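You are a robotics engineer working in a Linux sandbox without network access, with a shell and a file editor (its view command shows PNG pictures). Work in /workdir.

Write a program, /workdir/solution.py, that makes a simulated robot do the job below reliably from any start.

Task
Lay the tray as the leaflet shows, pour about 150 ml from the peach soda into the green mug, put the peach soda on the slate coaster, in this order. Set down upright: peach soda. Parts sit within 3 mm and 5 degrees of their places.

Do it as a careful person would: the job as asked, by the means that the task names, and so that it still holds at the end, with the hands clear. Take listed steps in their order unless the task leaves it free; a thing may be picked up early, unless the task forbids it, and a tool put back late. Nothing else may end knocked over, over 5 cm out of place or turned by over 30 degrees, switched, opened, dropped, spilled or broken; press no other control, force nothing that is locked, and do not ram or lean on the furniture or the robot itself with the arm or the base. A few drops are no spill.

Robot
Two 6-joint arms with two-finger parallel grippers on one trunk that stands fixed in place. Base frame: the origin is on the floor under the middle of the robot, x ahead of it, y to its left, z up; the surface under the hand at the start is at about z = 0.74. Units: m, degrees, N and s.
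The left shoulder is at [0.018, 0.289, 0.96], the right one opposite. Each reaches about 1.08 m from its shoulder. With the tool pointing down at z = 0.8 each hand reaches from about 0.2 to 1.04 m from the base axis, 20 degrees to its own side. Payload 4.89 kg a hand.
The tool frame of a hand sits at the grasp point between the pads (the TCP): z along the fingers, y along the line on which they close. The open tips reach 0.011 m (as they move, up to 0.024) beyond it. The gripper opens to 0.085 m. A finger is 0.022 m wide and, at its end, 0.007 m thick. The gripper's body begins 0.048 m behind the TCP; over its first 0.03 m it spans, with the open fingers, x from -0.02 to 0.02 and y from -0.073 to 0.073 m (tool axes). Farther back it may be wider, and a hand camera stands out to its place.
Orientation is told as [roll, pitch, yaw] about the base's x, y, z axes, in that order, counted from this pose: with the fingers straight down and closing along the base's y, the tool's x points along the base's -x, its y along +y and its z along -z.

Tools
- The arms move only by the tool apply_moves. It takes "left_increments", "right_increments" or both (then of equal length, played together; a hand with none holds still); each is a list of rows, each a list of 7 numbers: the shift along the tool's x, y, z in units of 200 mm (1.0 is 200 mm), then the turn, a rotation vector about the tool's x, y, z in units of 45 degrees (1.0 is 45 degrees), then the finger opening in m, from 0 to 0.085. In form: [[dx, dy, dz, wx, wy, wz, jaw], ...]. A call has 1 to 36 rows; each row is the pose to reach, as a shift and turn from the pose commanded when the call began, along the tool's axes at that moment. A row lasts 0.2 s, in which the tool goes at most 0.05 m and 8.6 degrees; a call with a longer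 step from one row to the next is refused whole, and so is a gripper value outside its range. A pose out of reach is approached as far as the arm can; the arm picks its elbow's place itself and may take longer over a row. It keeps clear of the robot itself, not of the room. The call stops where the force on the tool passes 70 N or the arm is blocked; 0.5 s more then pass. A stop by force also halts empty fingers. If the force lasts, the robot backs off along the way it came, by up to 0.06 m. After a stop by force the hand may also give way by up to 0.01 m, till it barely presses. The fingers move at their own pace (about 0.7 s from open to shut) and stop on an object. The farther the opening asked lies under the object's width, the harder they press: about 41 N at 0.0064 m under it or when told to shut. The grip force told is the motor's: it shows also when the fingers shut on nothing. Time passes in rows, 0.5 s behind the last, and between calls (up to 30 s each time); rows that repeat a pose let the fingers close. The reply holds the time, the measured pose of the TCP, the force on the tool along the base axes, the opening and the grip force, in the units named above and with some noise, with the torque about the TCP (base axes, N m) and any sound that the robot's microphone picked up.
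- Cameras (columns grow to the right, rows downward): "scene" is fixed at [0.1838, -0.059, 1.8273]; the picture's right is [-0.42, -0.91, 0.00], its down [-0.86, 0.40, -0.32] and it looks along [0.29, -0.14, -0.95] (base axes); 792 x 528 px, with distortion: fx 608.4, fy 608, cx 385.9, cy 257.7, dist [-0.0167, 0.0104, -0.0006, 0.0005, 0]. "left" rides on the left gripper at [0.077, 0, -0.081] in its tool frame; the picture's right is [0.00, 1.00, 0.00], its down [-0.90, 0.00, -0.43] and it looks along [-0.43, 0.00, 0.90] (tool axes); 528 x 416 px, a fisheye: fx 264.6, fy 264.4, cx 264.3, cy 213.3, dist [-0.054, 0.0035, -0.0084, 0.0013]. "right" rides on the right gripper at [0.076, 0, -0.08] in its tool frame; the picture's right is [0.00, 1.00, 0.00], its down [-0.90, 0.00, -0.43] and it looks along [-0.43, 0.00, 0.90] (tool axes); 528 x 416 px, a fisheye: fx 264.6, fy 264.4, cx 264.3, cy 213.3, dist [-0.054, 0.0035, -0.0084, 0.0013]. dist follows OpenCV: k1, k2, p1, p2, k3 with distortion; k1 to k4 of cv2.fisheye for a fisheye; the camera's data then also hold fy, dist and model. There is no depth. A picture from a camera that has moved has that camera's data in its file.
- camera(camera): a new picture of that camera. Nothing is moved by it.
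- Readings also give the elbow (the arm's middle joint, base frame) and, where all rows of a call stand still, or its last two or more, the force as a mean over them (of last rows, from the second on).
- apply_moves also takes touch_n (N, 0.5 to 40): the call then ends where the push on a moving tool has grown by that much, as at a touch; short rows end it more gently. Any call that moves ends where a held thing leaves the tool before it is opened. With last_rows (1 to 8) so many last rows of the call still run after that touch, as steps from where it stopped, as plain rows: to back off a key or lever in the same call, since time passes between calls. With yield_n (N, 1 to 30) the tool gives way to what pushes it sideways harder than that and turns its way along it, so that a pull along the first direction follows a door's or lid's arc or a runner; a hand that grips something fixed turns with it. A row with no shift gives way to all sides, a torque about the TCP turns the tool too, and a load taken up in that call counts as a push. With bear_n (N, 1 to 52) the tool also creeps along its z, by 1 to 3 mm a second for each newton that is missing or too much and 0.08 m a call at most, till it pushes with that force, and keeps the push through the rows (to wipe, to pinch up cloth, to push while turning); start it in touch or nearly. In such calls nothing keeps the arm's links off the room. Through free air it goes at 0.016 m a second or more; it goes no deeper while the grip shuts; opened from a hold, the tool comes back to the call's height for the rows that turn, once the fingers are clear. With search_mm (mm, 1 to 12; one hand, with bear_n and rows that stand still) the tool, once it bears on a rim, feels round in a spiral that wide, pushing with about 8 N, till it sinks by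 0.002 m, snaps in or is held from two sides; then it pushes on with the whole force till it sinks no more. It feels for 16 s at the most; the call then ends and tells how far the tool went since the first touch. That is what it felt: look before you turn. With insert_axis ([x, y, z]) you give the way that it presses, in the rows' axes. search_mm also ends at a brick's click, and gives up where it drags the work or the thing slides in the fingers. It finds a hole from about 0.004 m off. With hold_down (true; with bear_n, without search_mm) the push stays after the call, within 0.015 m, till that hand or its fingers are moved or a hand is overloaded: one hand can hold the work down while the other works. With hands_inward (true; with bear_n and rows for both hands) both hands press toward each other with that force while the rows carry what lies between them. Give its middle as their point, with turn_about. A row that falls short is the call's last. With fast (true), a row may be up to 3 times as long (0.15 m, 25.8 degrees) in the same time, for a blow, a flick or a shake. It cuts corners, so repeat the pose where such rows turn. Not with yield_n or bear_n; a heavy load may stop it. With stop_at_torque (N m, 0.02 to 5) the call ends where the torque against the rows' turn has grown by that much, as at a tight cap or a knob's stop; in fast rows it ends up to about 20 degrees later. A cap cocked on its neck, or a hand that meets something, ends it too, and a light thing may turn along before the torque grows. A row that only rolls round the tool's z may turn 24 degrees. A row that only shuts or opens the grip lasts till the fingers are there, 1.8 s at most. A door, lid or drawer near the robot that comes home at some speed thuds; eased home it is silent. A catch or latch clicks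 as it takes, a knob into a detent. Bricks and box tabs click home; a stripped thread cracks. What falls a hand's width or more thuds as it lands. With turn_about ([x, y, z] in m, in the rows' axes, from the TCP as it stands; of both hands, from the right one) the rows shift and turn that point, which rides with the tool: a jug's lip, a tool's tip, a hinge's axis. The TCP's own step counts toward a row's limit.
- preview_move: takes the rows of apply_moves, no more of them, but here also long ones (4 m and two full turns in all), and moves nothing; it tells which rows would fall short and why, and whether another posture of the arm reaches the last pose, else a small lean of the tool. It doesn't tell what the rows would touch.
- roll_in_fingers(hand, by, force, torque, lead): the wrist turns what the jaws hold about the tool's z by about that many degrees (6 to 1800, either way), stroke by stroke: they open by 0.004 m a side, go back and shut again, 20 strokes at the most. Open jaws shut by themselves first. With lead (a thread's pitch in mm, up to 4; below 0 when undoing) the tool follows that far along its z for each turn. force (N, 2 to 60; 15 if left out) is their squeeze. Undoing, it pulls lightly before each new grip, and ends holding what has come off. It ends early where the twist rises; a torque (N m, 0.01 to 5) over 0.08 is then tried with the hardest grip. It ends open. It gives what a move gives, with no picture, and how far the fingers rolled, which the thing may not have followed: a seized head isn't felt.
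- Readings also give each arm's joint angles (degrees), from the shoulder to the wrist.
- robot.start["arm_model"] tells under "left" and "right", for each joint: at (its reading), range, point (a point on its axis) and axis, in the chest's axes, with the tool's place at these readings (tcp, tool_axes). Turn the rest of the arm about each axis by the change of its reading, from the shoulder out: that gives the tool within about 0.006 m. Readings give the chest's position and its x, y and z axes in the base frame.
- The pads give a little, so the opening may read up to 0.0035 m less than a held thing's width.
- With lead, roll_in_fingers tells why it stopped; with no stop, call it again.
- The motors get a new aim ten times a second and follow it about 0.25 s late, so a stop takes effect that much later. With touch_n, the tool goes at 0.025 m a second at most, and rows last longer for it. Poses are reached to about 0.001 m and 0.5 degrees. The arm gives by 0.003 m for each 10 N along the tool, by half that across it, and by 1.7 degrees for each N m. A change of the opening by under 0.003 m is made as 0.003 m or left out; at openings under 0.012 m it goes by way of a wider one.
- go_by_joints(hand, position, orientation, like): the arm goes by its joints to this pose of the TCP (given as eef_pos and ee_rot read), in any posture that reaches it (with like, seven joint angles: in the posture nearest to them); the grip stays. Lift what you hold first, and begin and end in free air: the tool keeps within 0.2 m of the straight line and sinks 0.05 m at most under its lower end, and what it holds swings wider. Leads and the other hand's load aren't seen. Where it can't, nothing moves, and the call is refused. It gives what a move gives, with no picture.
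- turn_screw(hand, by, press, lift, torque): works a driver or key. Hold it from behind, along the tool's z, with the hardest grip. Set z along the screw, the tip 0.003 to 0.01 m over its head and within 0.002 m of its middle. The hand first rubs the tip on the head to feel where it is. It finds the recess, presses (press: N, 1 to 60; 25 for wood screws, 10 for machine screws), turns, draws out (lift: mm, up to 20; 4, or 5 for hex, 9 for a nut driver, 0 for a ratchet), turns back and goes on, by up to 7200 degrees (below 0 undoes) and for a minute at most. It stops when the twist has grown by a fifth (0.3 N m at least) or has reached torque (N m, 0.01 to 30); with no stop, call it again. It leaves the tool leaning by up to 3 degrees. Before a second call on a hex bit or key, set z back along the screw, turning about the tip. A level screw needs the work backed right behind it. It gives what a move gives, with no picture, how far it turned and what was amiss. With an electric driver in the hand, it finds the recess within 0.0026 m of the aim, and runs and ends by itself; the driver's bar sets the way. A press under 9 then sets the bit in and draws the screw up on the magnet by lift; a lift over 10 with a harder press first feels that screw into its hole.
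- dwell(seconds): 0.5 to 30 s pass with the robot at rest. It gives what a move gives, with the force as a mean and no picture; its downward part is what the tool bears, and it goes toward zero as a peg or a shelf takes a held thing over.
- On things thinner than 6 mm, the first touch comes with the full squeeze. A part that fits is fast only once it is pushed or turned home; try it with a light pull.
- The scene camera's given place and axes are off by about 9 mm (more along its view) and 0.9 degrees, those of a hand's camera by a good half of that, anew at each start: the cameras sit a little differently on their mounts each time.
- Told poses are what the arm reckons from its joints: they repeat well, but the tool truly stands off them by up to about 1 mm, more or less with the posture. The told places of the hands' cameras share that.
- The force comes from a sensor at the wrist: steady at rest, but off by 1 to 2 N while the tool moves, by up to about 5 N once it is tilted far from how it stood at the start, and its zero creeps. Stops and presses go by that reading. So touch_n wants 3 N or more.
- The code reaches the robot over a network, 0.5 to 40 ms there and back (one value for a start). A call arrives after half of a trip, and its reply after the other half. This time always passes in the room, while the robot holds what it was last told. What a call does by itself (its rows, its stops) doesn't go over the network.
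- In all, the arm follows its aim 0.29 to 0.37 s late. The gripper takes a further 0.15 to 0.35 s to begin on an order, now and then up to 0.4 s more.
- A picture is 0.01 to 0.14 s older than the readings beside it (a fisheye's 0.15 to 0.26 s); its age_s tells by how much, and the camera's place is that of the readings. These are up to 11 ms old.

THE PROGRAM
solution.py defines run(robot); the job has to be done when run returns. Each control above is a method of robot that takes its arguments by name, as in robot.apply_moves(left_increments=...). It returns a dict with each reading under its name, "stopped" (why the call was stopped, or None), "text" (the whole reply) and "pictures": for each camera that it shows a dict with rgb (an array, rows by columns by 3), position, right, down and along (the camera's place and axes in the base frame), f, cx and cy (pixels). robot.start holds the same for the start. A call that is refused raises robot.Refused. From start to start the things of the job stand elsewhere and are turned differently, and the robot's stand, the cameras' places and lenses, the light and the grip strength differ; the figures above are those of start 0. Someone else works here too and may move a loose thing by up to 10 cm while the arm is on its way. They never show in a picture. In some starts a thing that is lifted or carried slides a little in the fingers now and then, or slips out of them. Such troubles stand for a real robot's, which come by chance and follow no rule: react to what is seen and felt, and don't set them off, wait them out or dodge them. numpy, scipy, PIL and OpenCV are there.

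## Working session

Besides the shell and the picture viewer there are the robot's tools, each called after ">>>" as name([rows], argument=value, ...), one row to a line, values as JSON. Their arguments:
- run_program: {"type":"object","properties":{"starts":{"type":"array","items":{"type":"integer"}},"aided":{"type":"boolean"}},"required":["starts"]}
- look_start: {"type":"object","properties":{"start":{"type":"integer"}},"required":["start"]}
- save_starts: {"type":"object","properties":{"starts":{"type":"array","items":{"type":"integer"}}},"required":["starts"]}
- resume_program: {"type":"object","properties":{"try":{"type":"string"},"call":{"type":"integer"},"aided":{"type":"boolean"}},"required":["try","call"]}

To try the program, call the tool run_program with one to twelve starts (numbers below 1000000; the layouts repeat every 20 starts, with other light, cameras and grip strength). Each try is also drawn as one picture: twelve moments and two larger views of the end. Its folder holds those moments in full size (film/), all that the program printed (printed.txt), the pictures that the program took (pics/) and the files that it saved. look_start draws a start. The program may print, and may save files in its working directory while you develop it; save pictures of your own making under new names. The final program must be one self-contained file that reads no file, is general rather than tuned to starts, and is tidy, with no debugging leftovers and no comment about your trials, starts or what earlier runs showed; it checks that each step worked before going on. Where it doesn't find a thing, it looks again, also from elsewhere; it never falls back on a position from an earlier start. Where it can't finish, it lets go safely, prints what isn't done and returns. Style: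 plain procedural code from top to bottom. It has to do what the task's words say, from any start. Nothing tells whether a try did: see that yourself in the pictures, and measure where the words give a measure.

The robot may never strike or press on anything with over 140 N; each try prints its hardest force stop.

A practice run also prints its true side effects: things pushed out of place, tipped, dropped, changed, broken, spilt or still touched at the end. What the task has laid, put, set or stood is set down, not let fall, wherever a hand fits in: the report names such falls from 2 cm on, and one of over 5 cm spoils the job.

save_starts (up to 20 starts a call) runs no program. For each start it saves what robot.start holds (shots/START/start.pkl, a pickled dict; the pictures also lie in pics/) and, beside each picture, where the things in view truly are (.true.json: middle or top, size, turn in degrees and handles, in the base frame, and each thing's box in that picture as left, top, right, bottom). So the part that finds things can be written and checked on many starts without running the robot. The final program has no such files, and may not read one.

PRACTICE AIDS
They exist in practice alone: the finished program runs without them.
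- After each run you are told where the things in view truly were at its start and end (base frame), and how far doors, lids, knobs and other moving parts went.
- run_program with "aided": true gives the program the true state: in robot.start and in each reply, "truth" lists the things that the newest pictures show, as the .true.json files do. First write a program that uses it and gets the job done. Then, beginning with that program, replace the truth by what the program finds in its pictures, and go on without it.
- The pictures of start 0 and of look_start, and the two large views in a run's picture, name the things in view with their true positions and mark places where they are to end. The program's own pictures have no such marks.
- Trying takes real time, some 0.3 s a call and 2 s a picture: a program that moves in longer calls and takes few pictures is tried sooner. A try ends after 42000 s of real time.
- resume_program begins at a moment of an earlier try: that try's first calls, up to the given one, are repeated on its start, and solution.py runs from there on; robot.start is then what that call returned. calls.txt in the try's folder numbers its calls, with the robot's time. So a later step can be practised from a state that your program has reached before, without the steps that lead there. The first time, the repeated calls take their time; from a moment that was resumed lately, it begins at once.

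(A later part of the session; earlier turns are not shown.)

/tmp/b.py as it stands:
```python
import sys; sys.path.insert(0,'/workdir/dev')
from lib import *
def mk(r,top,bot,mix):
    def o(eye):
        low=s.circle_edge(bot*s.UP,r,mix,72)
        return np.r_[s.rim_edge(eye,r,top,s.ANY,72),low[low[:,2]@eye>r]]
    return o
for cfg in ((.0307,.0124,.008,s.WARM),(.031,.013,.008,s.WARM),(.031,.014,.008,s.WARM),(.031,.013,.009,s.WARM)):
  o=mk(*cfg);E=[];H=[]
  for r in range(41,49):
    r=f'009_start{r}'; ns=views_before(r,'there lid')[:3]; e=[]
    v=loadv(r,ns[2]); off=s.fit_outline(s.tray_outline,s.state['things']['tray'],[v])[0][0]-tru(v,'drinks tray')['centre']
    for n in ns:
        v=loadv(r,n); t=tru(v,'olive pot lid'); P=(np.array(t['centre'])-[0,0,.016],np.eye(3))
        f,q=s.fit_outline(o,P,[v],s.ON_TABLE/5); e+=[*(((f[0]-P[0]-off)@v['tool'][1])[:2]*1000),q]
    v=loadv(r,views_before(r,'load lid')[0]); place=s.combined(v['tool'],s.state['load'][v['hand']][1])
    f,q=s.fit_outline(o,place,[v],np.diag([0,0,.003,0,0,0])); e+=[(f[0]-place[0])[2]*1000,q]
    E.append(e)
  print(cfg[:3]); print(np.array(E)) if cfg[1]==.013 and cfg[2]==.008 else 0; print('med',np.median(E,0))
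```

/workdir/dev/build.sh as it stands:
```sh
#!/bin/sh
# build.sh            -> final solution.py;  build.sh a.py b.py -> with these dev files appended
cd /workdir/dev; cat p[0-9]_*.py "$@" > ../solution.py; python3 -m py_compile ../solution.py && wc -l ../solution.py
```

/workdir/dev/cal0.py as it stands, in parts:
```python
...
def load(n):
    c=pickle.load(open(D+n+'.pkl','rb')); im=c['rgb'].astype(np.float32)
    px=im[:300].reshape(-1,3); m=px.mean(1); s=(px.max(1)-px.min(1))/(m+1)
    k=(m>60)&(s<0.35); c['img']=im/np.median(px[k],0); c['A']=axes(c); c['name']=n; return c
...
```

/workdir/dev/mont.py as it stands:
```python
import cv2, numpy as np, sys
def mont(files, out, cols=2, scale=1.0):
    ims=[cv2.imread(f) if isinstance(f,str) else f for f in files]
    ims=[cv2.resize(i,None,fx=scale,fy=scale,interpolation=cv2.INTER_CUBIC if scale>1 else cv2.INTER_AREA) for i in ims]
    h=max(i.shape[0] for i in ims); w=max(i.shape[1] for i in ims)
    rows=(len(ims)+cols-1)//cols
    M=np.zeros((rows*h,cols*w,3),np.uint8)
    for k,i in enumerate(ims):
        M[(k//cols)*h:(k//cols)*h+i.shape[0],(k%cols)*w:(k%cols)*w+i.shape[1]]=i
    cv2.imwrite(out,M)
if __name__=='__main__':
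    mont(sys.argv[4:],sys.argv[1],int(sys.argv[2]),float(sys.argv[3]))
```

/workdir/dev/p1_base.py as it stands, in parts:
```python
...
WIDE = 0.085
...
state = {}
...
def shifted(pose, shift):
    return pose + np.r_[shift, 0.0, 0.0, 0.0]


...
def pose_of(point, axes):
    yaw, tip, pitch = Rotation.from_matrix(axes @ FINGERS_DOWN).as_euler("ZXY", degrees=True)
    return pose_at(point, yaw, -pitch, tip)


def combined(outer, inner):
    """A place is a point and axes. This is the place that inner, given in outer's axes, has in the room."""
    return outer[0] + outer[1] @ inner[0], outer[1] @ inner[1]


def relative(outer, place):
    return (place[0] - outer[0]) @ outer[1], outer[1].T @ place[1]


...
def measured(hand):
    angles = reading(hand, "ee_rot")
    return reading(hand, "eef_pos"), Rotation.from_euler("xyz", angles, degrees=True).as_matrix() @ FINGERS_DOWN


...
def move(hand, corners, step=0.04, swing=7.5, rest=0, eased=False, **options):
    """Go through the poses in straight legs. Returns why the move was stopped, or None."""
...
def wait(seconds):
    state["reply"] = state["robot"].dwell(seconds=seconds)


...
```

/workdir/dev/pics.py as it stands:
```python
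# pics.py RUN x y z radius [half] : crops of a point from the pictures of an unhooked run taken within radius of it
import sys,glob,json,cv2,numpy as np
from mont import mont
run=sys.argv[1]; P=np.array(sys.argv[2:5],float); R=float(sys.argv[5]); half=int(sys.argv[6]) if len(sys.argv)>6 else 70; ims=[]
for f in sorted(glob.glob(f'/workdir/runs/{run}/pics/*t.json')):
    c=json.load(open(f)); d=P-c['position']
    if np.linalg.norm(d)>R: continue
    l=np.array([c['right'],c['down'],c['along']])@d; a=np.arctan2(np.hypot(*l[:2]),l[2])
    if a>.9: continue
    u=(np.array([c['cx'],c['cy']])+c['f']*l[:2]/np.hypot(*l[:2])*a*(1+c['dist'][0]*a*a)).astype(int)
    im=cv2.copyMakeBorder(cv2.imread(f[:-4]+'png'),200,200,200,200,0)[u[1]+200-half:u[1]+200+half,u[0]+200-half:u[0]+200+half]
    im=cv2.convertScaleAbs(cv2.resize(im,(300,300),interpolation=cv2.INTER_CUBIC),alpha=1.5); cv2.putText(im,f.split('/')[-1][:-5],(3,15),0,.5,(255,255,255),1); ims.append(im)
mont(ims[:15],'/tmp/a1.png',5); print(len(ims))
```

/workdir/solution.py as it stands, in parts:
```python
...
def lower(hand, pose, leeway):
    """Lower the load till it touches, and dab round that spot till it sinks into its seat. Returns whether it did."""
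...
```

View /workdir/runs/053_start243/film.png

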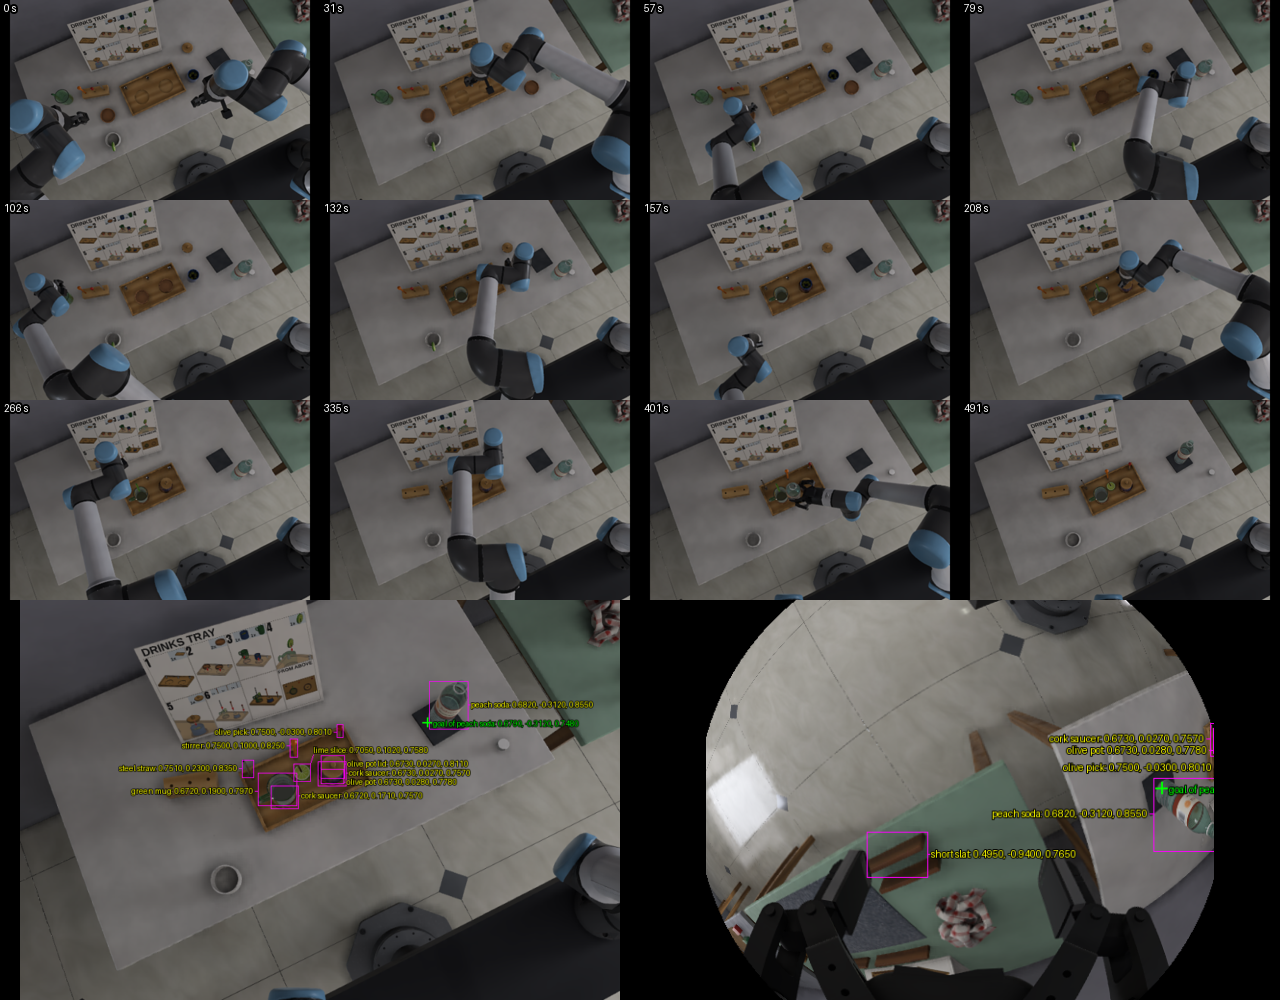

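```bash
cd /workdir/dev; sed 's/mont(ims\[:15\],/ims=eval(sys.argv[7]) if len(sys.argv)>7 else ims[:15]; mont(ims,/; s/(300,300)/(240,240)/' pics.py > pics2.py; python3 pics2.py 053_start243 0.70 0.172 0.835 0.33 70 "ims[8:][::2][:20]"
```

```text
20
```

View /tmp/a1.png

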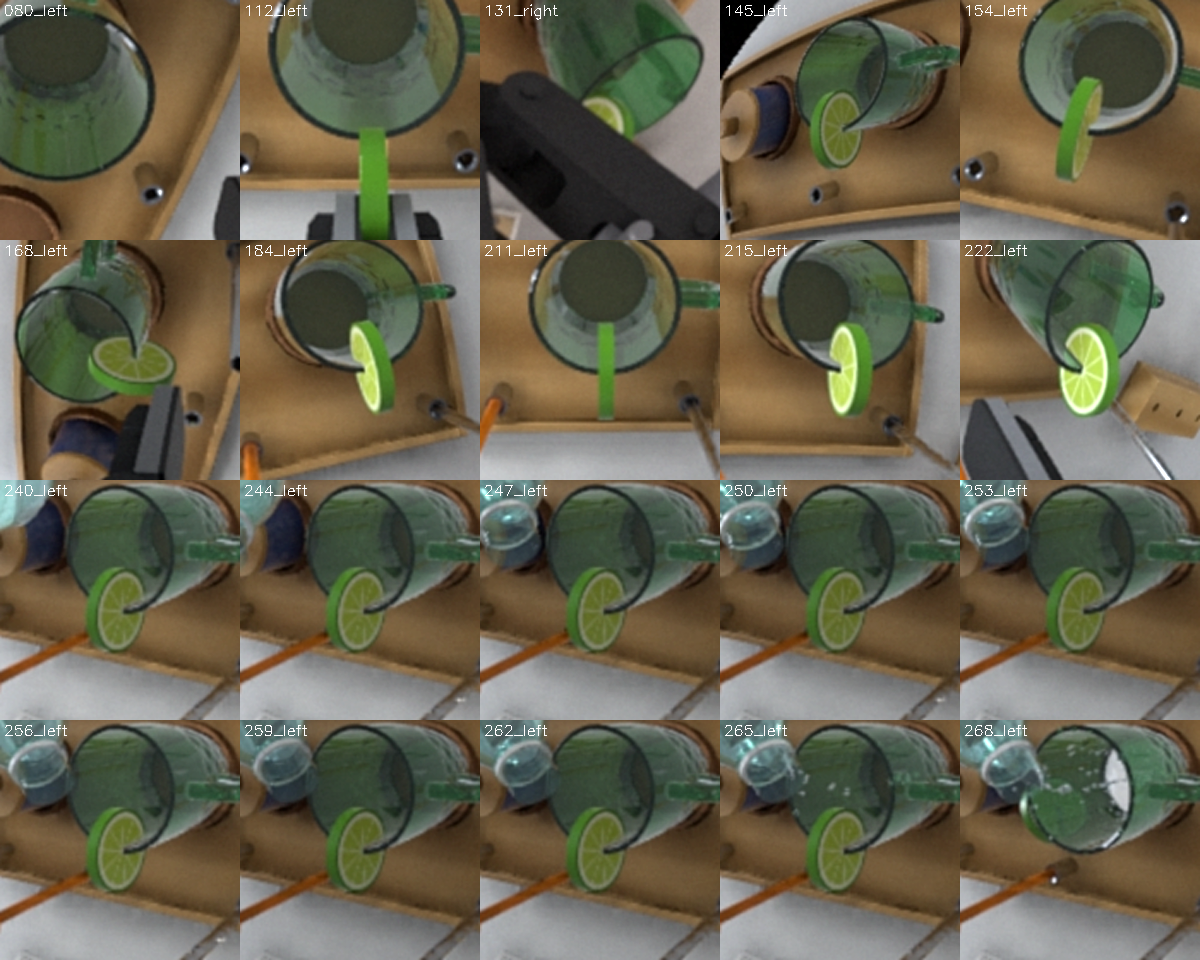

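```bash
cd /workdir/dev; python3 - <<'EOF'
import cv2,numpy as np,json
P=np.array([0.68,0.165,0.835]); ims=[]
for n in ('262_left','265_left','268_left','264_right','267_right','270_right'):
    f=f'/workdir/runs/053_start243/pics/{n}'; c=json.load(open(f+'.json')); d=P-c['position']
    l=np.array([c['right'],c['down'],c['along']])@d; a=np.arctan2(np.hypot(*l[:2]),l[2]); half=70 if 'left' in n else 110
    u=(np.array([c['cx'],c['cy']])+c['f']*l[:2]/np.hypot(*l[:2])*a*(1+c['dist'][0]*a*a)).astype(int)
    im=cv2.copyMakeBorder(cv2.imread(f+'.png'),200,200,200,200,0)[u[1]+200-half:u[1]+200+half,u[0]+200-half:u[0]+200+half]
    im=cv2.convertScaleAbs(cv2.resize(im,(420,420),interpolation=cv2.INTER_CUBIC),alpha=1.6); cv2.putText(im,n,(3,15),0,.5,(255,255,255),1); ims.append(im)
    print(n,np.round(c['position'],3),np.round(c['along'],2))
cv2.imwrite('/tmp/a1.png',np.vstack([np.hstack(ims[:3]),np.hstack(ims[3:])]))
EOF
sed -n '232,246p' ../runs/053_start243/calls.txt | cut -c1-100
```

```text
262_left [0.635 0.324 1.036] [ 0.44 -0.45 -0.78]
265_left [0.635 0.324 1.036] [ 0.44 -0.45 -0.78]
268_left [0.635 0.324 1.036] [ 0.44 -0.45 -0.78]
264_right [0.551 0.033 0.959] [ 0.13  0.15 -0.98]
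267_right [0.553 0.036 0.963] [ 0.1   0.13 -0.99]
270_right [0.554 0.038 0.966] [ 0.09  0.11 -0.99]
232 420.1 s apply_moves
233 420.1 s camera
234 420.3 s camera
235 421.2 s apply_moves
236 421.2 s camera
237 421.4 s camera
238 422.3 s apply_moves
239 422.3 s camera
240 422.6 s camera
241 423.4 s apply_moves
242 423.4 s camera
243 423.7 s camera
244 424.6 s apply_moves
245 424.6 s camera
246 424.9 s camera
```

View /tmp/a1.png

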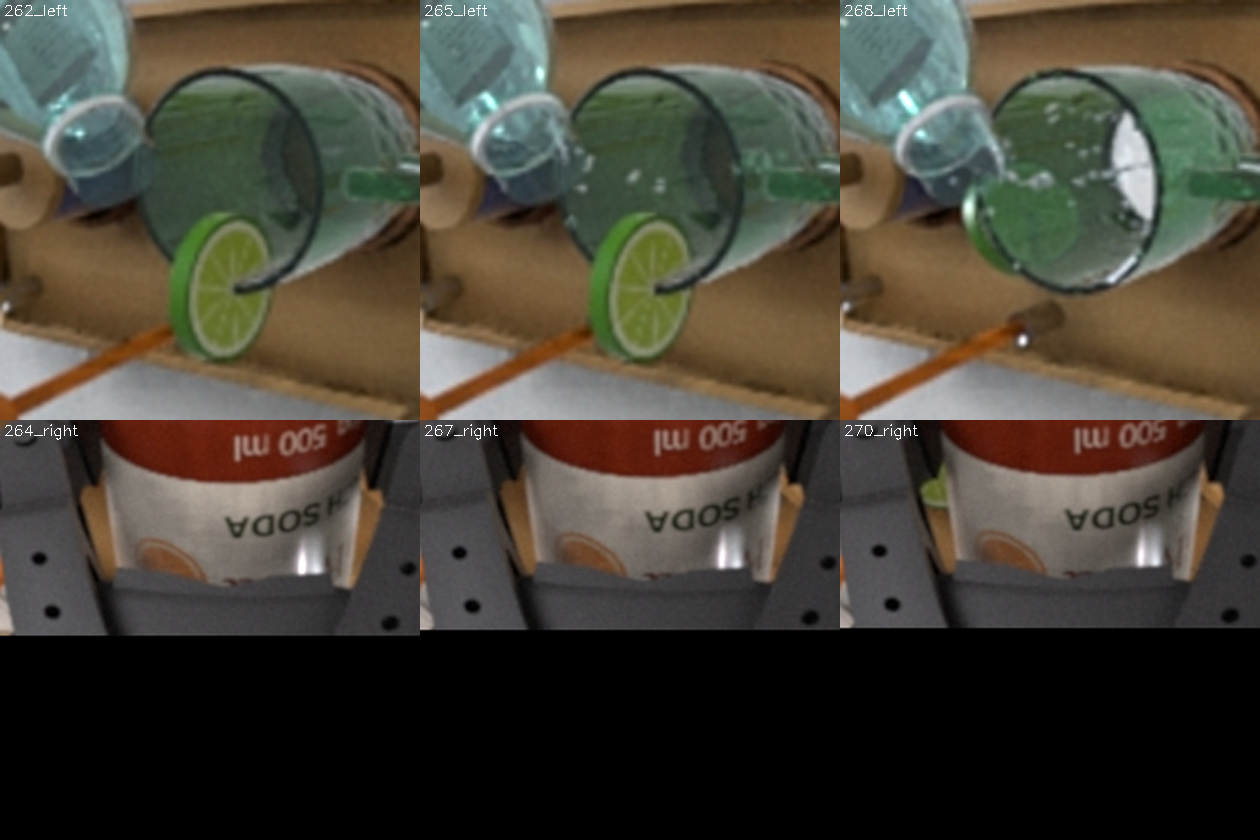

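```bash
cd /workdir/dev; python3 - <<'EOF'
import glob
L=[l.split() for l in open('/workdir/runs/053_start243/calls.txt')]
cams=[l for l in L if l[3]=='camera']
P=sorted(f.split('/')[-1][:-4] for f in glob.glob('/workdir/runs/053_start243/pics/*.png'))
print(len(cams),len(P),P[:5])
for c,p in zip(cams[::-1],P[::-1]):
    if '258'<p[:3]<'272': print(c[:3],p)
EOF
cat > x22.py <<'EOF'

def run(robot):
    def show(r):
        print(r.get('t'),[(t['name'][:5],t.get('centre'),t.get('tilt'),t.get('yaw')) for t in r.get('truth') or [] if t['name'] in('lime slice','green mug','peach soda') and 'centre' in t],r.get('right_ft_force'),[l for l in r['text'].split('\n') if 'sound' in l.lower() or 'heard' in l.lower()])
    show(robot.camera(camera='left'))
    for _ in range(4):
        show(robot.dwell(seconds=0.5)); show(robot.camera(camera='left'))
EOF
./build.sh x22.py
```

```text
101 104 ['000_left', '000_right', '000_scene', '002_left', '005_right']
['234', '420.3', 's'] 271_left
['233', '420.1', 's'] 270_right
['231', '419.2', 's'] 268_left
['230', '419.0', 's'] 267_right
['228', '418.1', 's'] 265_left
['227', '417.9', 's'] 264_right
['225', '417.0', 's'] 262_left
['224', '416.8', 's'] 261_right
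['222', '415.9', 's'] 259_left
2017 ../solution.py
```

>>> resume_program(try="053_start243", call=229, aided=true)

```text
start 243: the program ran to its end; ended at 423 s after 9 calls; force stops 0; side effects: sv bottle tipped; sv bottle is still touched; picture: runs/054_start243/film.png
truly, at the start (base frame, m): cork saucer middle [0.661, 0.379, 0.748], turned 157.0 degrees; cork saucer middle [0.558, -0.194, 0.748], turned 91.0 degrees; green mug middle [0.849, 0.557, 0.784], turned 51.0 degrees; lime slice middle [0.495, 0.41, 0.78], turned -14.0 degrees; olive pot middle [0.657, -0.127, 0.765], turned 159.0 degrees; olive pot lid middle [0.823, -0.182, 0.756], turned -144.0 degrees; steel straw middle [0.793, 0.339, 0.826], turned -105.0 degrees; stirrer middle [0.819, 0.435, 0.816], turned -105.0 degrees; olive pick middle [0.806, 0.387, 0.792], turned -105.0 degrees; peach soda middle [0.561, -0.349, 0.847], turned -162.0 degrees; slate coaster top [0.679, -0.312, 0.748], turned 6.0 degrees; garnish dish middle [0.53, 0.402, 0.76], turned -104.0 degrees
truly, at the end (base frame, m): cork saucer middle [0.672, 0.171, 0.757], turned 113.0 degrees; cork saucer middle [0.673, 0.027, 0.757], turned 76.0 degrees; green mug middle [0.672, 0.19, 0.797], turned 91.0 degrees; lime slice middle [0.705, 0.102, 0.758], turned 93.0 degrees; olive pot middle [0.673, 0.028, 0.778], turned -162.0 degrees; olive pot lid middle [0.673, 0.027, 0.811], turned -115.0 degrees; steel straw middle [0.751, 0.23, 0.835], turned -90.0 degrees; stirrer middle [0.75, 0.1, 0.825], turned 178.0 degrees; olive pick middle [0.75, -0.03, 0.801], turned -137.0 degrees; peach soda middle [0.596, 0.088, 0.861], turned -48.0 degrees; slate coaster top [0.679, -0.312, 0.748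], turned 6.0 degrees; drinks tray middle [0.69, 0.1, 0.76], turned -90.0 degrees; straw block middle [0.806, 0.387, 0.758], turned -105.0 degrees; garnish dish middle [0.53, 0.402, 0.76], turned -104.0 degrees; leaflet middle [0.999, 0.148, 0.873], turned -98.0 degrees; slate coaster middle [0.679, -0.312, 0.744], turned 6.0 degrees
None [('green', [0.672, 0.19, 0.797], 0, 91.0), ('lime ', [0.691, 0.131, 0.833], 105, -26.0), ('peach', [0.596, 0.088, 0.861], 81, -48.0)] None []
420.0 [('green', [0.672, 0.19, 0.797], 0, 91.0), ('lime ', [0.705, 0.102, 0.758], 90, 93.0), ('peach', [0.596, 0.088, 0.861], 81, -48.0)] [0.7, 0.7, -5.0] []
None [('green', [0.672, 0.19, 0.797], 0, 91.0), ('lime ', [0.705, 0.102, 0.758], 90, 93.0), ('peach', [0.596, 0.088, 0.861], 81, -48.0)] None []
421.0 [('green', [0.672, 0.19, 0.797], 0, 91.0), ('lime ', [0.705, 0.102, 0.758], 90, 93.0), ('peach', [0.596, 0.088, 0.861], 81, -48.0)] [0.7, 0.8, -4.8] []
None [('green', [0.672, 0.19, 0.797], 0, 91.0), ('lime ', [0.705, 0.102, 0.758], 90, 93.0), ('peach', [0.596, 0.088, 0.861], 81, -48.0)] None []
422.1 [('green', [0.672, 0.19, 0.797], 0, 91.0), ('lime ', [0.705, 0.102, 0.758], 90, 93.0), ('peach', [0.596, 0.088, 0.861], 81, -48.0)] [0.7, 0.7, -4.5] []
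None [('green', [0.672, 0.19, 0.797], 0, 91.0), ('lime ', [0.705, 0.102, 0.758], 90, 93.0), ('peach', [0.596, 0.088, 0.861], 81, -48.0)] None []
423.1 [('green', [0.672, 0.19, 0.797], 0, 91.0), ('lime ', [0.705, 0.102, 0.758], 90, 93.0), ('peach', [0.596, 0.088, 0.861], 81, -48.0)] [0.9, 0.6, -4.9] []
None [('green', [0.672, 0.19, 0.797], 0, 91.0), ('lime ', [0.705, 0.102, 0.758], 90, 93.0), ('peach', [0.596, 0.088, 0.861], 81, -48.0)] None []
```

```bash
cd /workdir/dev; cat > x22.py <<'EOF'

import time
def run(robot):
    last=None
    for k in range(30):
        r=robot.camera(camera='left'); now=[(t['name'][:5],t.get('centre'),t.get('tilt'),t.get('yaw')) for t in r.get('truth') or [] if t['name'] in('lime slice','green mug') and 'centre' in t]
        if now!=last: print(k,now)
        last=now; time.sleep(0.04)
    print(robot.dwell(seconds=0.5)['t'])
EOF
./build.sh x22.py
```

```text
2019 ../solution.py
```

>>> resume_program(try="053_start243", call=228, aided=true)

```text
start 243: the program ran to its end; ended at 421 s after 31 calls; force stops 0; side effects: sv bottle tipped; sv bottle is still touched; picture: runs/055_start243/film.png
truly, at the start (base frame, m): cork saucer middle [0.661, 0.379, 0.748], turned 157.0 degrees; cork saucer middle [0.558, -0.194, 0.748], turned 91.0 degrees; green mug middle [0.849, 0.557, 0.784], turned 51.0 degrees; lime slice middle [0.495, 0.41, 0.78], turned -14.0 degrees; olive pot middle [0.657, -0.127, 0.765], turned 159.0 degrees; olive pot lid middle [0.823, -0.182, 0.756], turned -144.0 degrees; steel straw middle [0.793, 0.339, 0.826], turned -105.0 degrees; stirrer middle [0.819, 0.435, 0.816], turned -105.0 degrees; olive pick middle [0.806, 0.387, 0.792], turned -105.0 degrees; peach soda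 middle [0.561, -0.349, 0.847], turned -162.0 degrees; slate coaster top [0.679, -0.312, 0.748], turned 6.0 degrees; garnish dish middle [0.53, 0.402, 0.76], turned -104.0 degrees
truly, at the end (base frame, m): cork saucer middle [0.672, 0.171, 0.757], turned 113.0 degrees; cork saucer middle [0.673, 0.027, 0.757], turned 76.0 degrees; green mug middle [0.672, 0.19, 0.797], turned 90.0 degrees; lime slice middle [0.707, 0.172, 0.841], turned -1.0 degrees; olive pot middle [0.673, 0.028, 0.778], turned -162.0 degrees; olive pot lid middle [0.673, 0.027, 0.811], turned -115.0 degrees; steel straw middle [0.751, 0.23, 0.835], turned -90.0 degrees; stirrer middle [0.75, 0.1, 0.825], turned 178.0 degrees; olive pick middle [0.75, -0.031, 0.801], turned -137.0 degrees; peach soda middle [0.597, 0.088, 0.859], turned -50.0 degrees; slate coaster top [0.679, -0.312, 0.748], turned 6.0 degrees; drinks tray middle [0.69, 0.1, 0.76], turned -90.0 degrees; straw block middle [0.806, 0.387, 0.758], turned -105.0 degrees; garnish dish middle [0.53, 0.402, 0.76], turned -104.0 degrees; leaflet middle [0.999, 0.148, 0.873], turned -98.0 degrees; slate coaster middle [0.679, -0.312, 0.744], turned 6.0 degrees
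0 [('green', [0.672, 0.19, 0.797], 0, 90.0), ('lime ', [0.707, 0.172, 0.841], 1, -1.0)]
420.9
```

```bash
cd /workdir/dev; cat > mk23.py <<'EOF'
import json,sys
C=[json.load(open(f'/workdir/runs/053_start243/pics/{n}_right.json')) for n in (264,267,270,273,276)]
C=[(c['position'],[c['right'],c['down'],c['along']]) for c in C]
open('x23.py','w').write(f"""
def run(robot):
    C=[(np.array(p),np.array(a).T) for p,a in {C}]
    state.update(robot=robot,reply=robot.start,jaw=dict(left=WIDE,right=0.051))
    if 'right_eef_pos' not in robot.start: wait(0.5)
    tool=relative(C[0],measured('right'))
    for c in C[1:]:
        p,a=combined(c,tool); move('right',[shifted(pose_of(p,Rotation.from_matrix(a).as_matrix()),[{sys.argv[1]},0,0])])
        r=robot.camera(camera='left'); print(state['reply']['t'],[(t['name'][:5],t.get('centre'),t.get('tilt'),t.get('yaw')) for t in r.get('truth') or [] if t['name'] in('lime slice','peach soda') and 'centre' in t])
""")
EOF
python3 mk23.py 0; ./build.sh x23.py
```

```text
2019 ../solution.py
```

>>> resume_program(try="053_start243", call=228, aided=true)

```text
start 243: the program ran to its end; ended at 422 s after 8 calls; force stops 0; side effects: sv bottle tipped; sv bottle is still touched; picture: runs/056_start243/film.png
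truly, at the start (base frame, m): cork saucer middle [0.661, 0.379, 0.748], turned 157.0 degrees; cork saucer middle [0.558, -0.194, 0.748], turned 91.0 degrees; green mug middle [0.849, 0.557, 0.784], turned 51.0 degrees; lime slice middle [0.495, 0.41, 0.78], turned -14.0 degrees; olive pot middle [0.657, -0.127, 0.765], turned 159.0 degrees; olive pot lid middle [0.823, -0.182, 0.756], turned -144.0 degrees; steel straw middle [0.793, 0.339, 0.826], turned -105.0 degrees; stirrer middle [0.819, 0.435, 0.816], turned -105.0 degrees; olive pick middle [0.806, 0.387, 0.792], turned -105.0 degrees; peach soda middle [0.561, -0.349, 0.847], turned -162.0 degrees; slate coaster top [0.679, -0.312, 0.748], turned 6.0 degrees; garnish dish middle [0.53, 0.402, 0.76], turned -104.0 degrees
truly, at the end (base frame, m): cork saucer middle [0.672, 0.171, 0.757], turned 113.0 degrees; cork saucer middle [0.673, 0.027, 0.757], turned 76.0 degrees; green mug middle [0.672, 0.19, 0.797], turned 90.0 degrees; lime slice middle [0.707, 0.172, 0.841], turned -1.0 degrees; olive pot middle [0.673, 0.028, 0.778], turned -162.0 degrees; olive pot lid middle [0.673, 0.027, 0.811], turned -115.0 degrees; steel straw middle [0.751, 0.23, 0.835], turned -90.0 degrees; stirrer middle [0.75, 0.1, 0.825], turned 178.0 degrees; olive pick middle [0.75, -0.03, 0.801], turned -137.0 degrees; peach soda middle [0.596, 0.088, 0.865], turned -45.0 degrees; slate coaster top [0.679, -0.312, 0.748], turned 6.0 degrees; drinks tray middle [0.69, 0.1, 0.76], turned -90.0 degrees; straw block middle [0.806, 0.387, 0.758], turned -105.0 degrees; garnish dish middle [0.53, 0.402, 0.76], turned -104.0 degrees; leaflet middle [0.999, 0.148, 0.873], turned -98.0 degrees; slate coaster middle [0.679, -0.312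, 0.744], turned 6.0 degrees
419.0 [('lime ', [0.707, 0.172, 0.841], 1, -1.0), ('peach', [0.596, 0.089, 0.861], 81, -49.0)]
419.8 [('lime ', [0.707, 0.172, 0.841], 1, -1.0), ('peach', [0.596, 0.089, 0.863], 82, -47.0)]
420.7 [('lime ', [0.707, 0.172, 0.841], 1, -1.0), ('peach', [0.597, 0.087, 0.863], 83, -46.0)]
421.5 [('lime ', [0.707, 0.172, 0.841], 1, -1.0), ('peach', [0.596, 0.088, 0.865], 85, -45.0)]
```

```bash
cd /workdir/dev; python3 mk23.py 0.012; ./build.sh x23.py
```

```text
2019 ../solution.py
```

>>> resume_program(try="053_start243", call=228, aided=true)

```text
start 243: the program ran to its end; ended at 422 s after 8 calls; force stops 0; side effects: sv bottle tipped; sv bottle is still touched; picture: runs/057_start243/film.png
truly, at the start (base frame, m): cork saucer middle [0.661, 0.379, 0.748], turned 157.0 degrees; cork saucer middle [0.558, -0.194, 0.748], turned 91.0 degrees; green mug middle [0.849, 0.557, 0.784], turned 51.0 degrees; lime slice middle [0.495, 0.41, 0.78], turned -14.0 degrees; olive pot middle [0.657, -0.127, 0.765], turned 159.0 degrees; olive pot lid middle [0.823, -0.182, 0.756], turned -144.0 degrees; steel straw middle [0.793, 0.339, 0.826], turned -105.0 degrees; stirrer middle [0.819, 0.435, 0.816], turned -105.0 degrees; olive pick middle [0.806, 0.387, 0.792], turned -105.0 degrees; peach soda middle [0.561, -0.349, 0.847], turned -162.0 degrees; slate coaster top [0.679, -0.312, 0.748], turned 6.0 degrees; garnish dish middle [0.53, 0.402, 0.76], turned -104.0 degrees
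truly, at the end (base frame, m): cork saucer middle [0.672, 0.171, 0.757], turned 113.0 degrees; cork saucer middle [0.673, 0.027, 0.757], turned 76.0 degrees; green mug middle [0.672, 0.19, 0.797], turned 91.0 degrees; lime slice middle [0.643, 0.104, 0.758], turned -2.0 degrees; olive pot middle [0.673, 0.028, 0.778], turned -162.0 degrees; olive pot lid middle [0.673, 0.027, 0.811], turned -115.0 degrees; steel straw middle [0.751, 0.23, 0.835], turned -90.0 degrees; stirrer middle [0.75, 0.1, 0.825], turned 178.0 degrees; olive pick middle [0.75, -0.03, 0.801], turned -137.0 degrees; peach soda middle [0.607, 0.088, 0.865], turned -45.0 degrees; slate coaster top [0.679, -0.312, 0.748], turned 6.0 degrees; drinks tray middle [0.69, 0.1, 0.76], turned -90.0 degrees; straw block middle [0.806, 0.387, 0.758], turned -105.0 degrees; garnish dish middle [0.53, 0.402, 0.76], turned -104.0 degrees; leaflet middle [0.999, 0.148, 0.873], turned -98.0 degrees; slate coaster middle [0.679, -0.312, 0.744], turned 6.0 degrees
419.0 [('lime ', [0.707, 0.172, 0.841], 1, -1.0), ('peach', [0.608, 0.089, 0.861], 81, -49.0)]
419.8 [('lime ', [0.643, 0.104, 0.758], 90, -2.0), ('peach', [0.608, 0.089, 0.862], 83, -47.0)]
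420.7 [('lime ', [0.643, 0.104, 0.758], 90, -2.0), ('peach', [0.609, 0.088, 0.864], 83, -46.0)]
421.5 [('lime ', [0.643, 0.104, 0.758], 90, -2.0), ('peach', [0.607, 0.088, 0.865], 85, -45.0)]
```

```bash
cd /workdir/dev; python3 pics2.py 053_start249 0.723 0.122 0.82 0.33 48 "ims[-24:-4]"
```

```text
20
```

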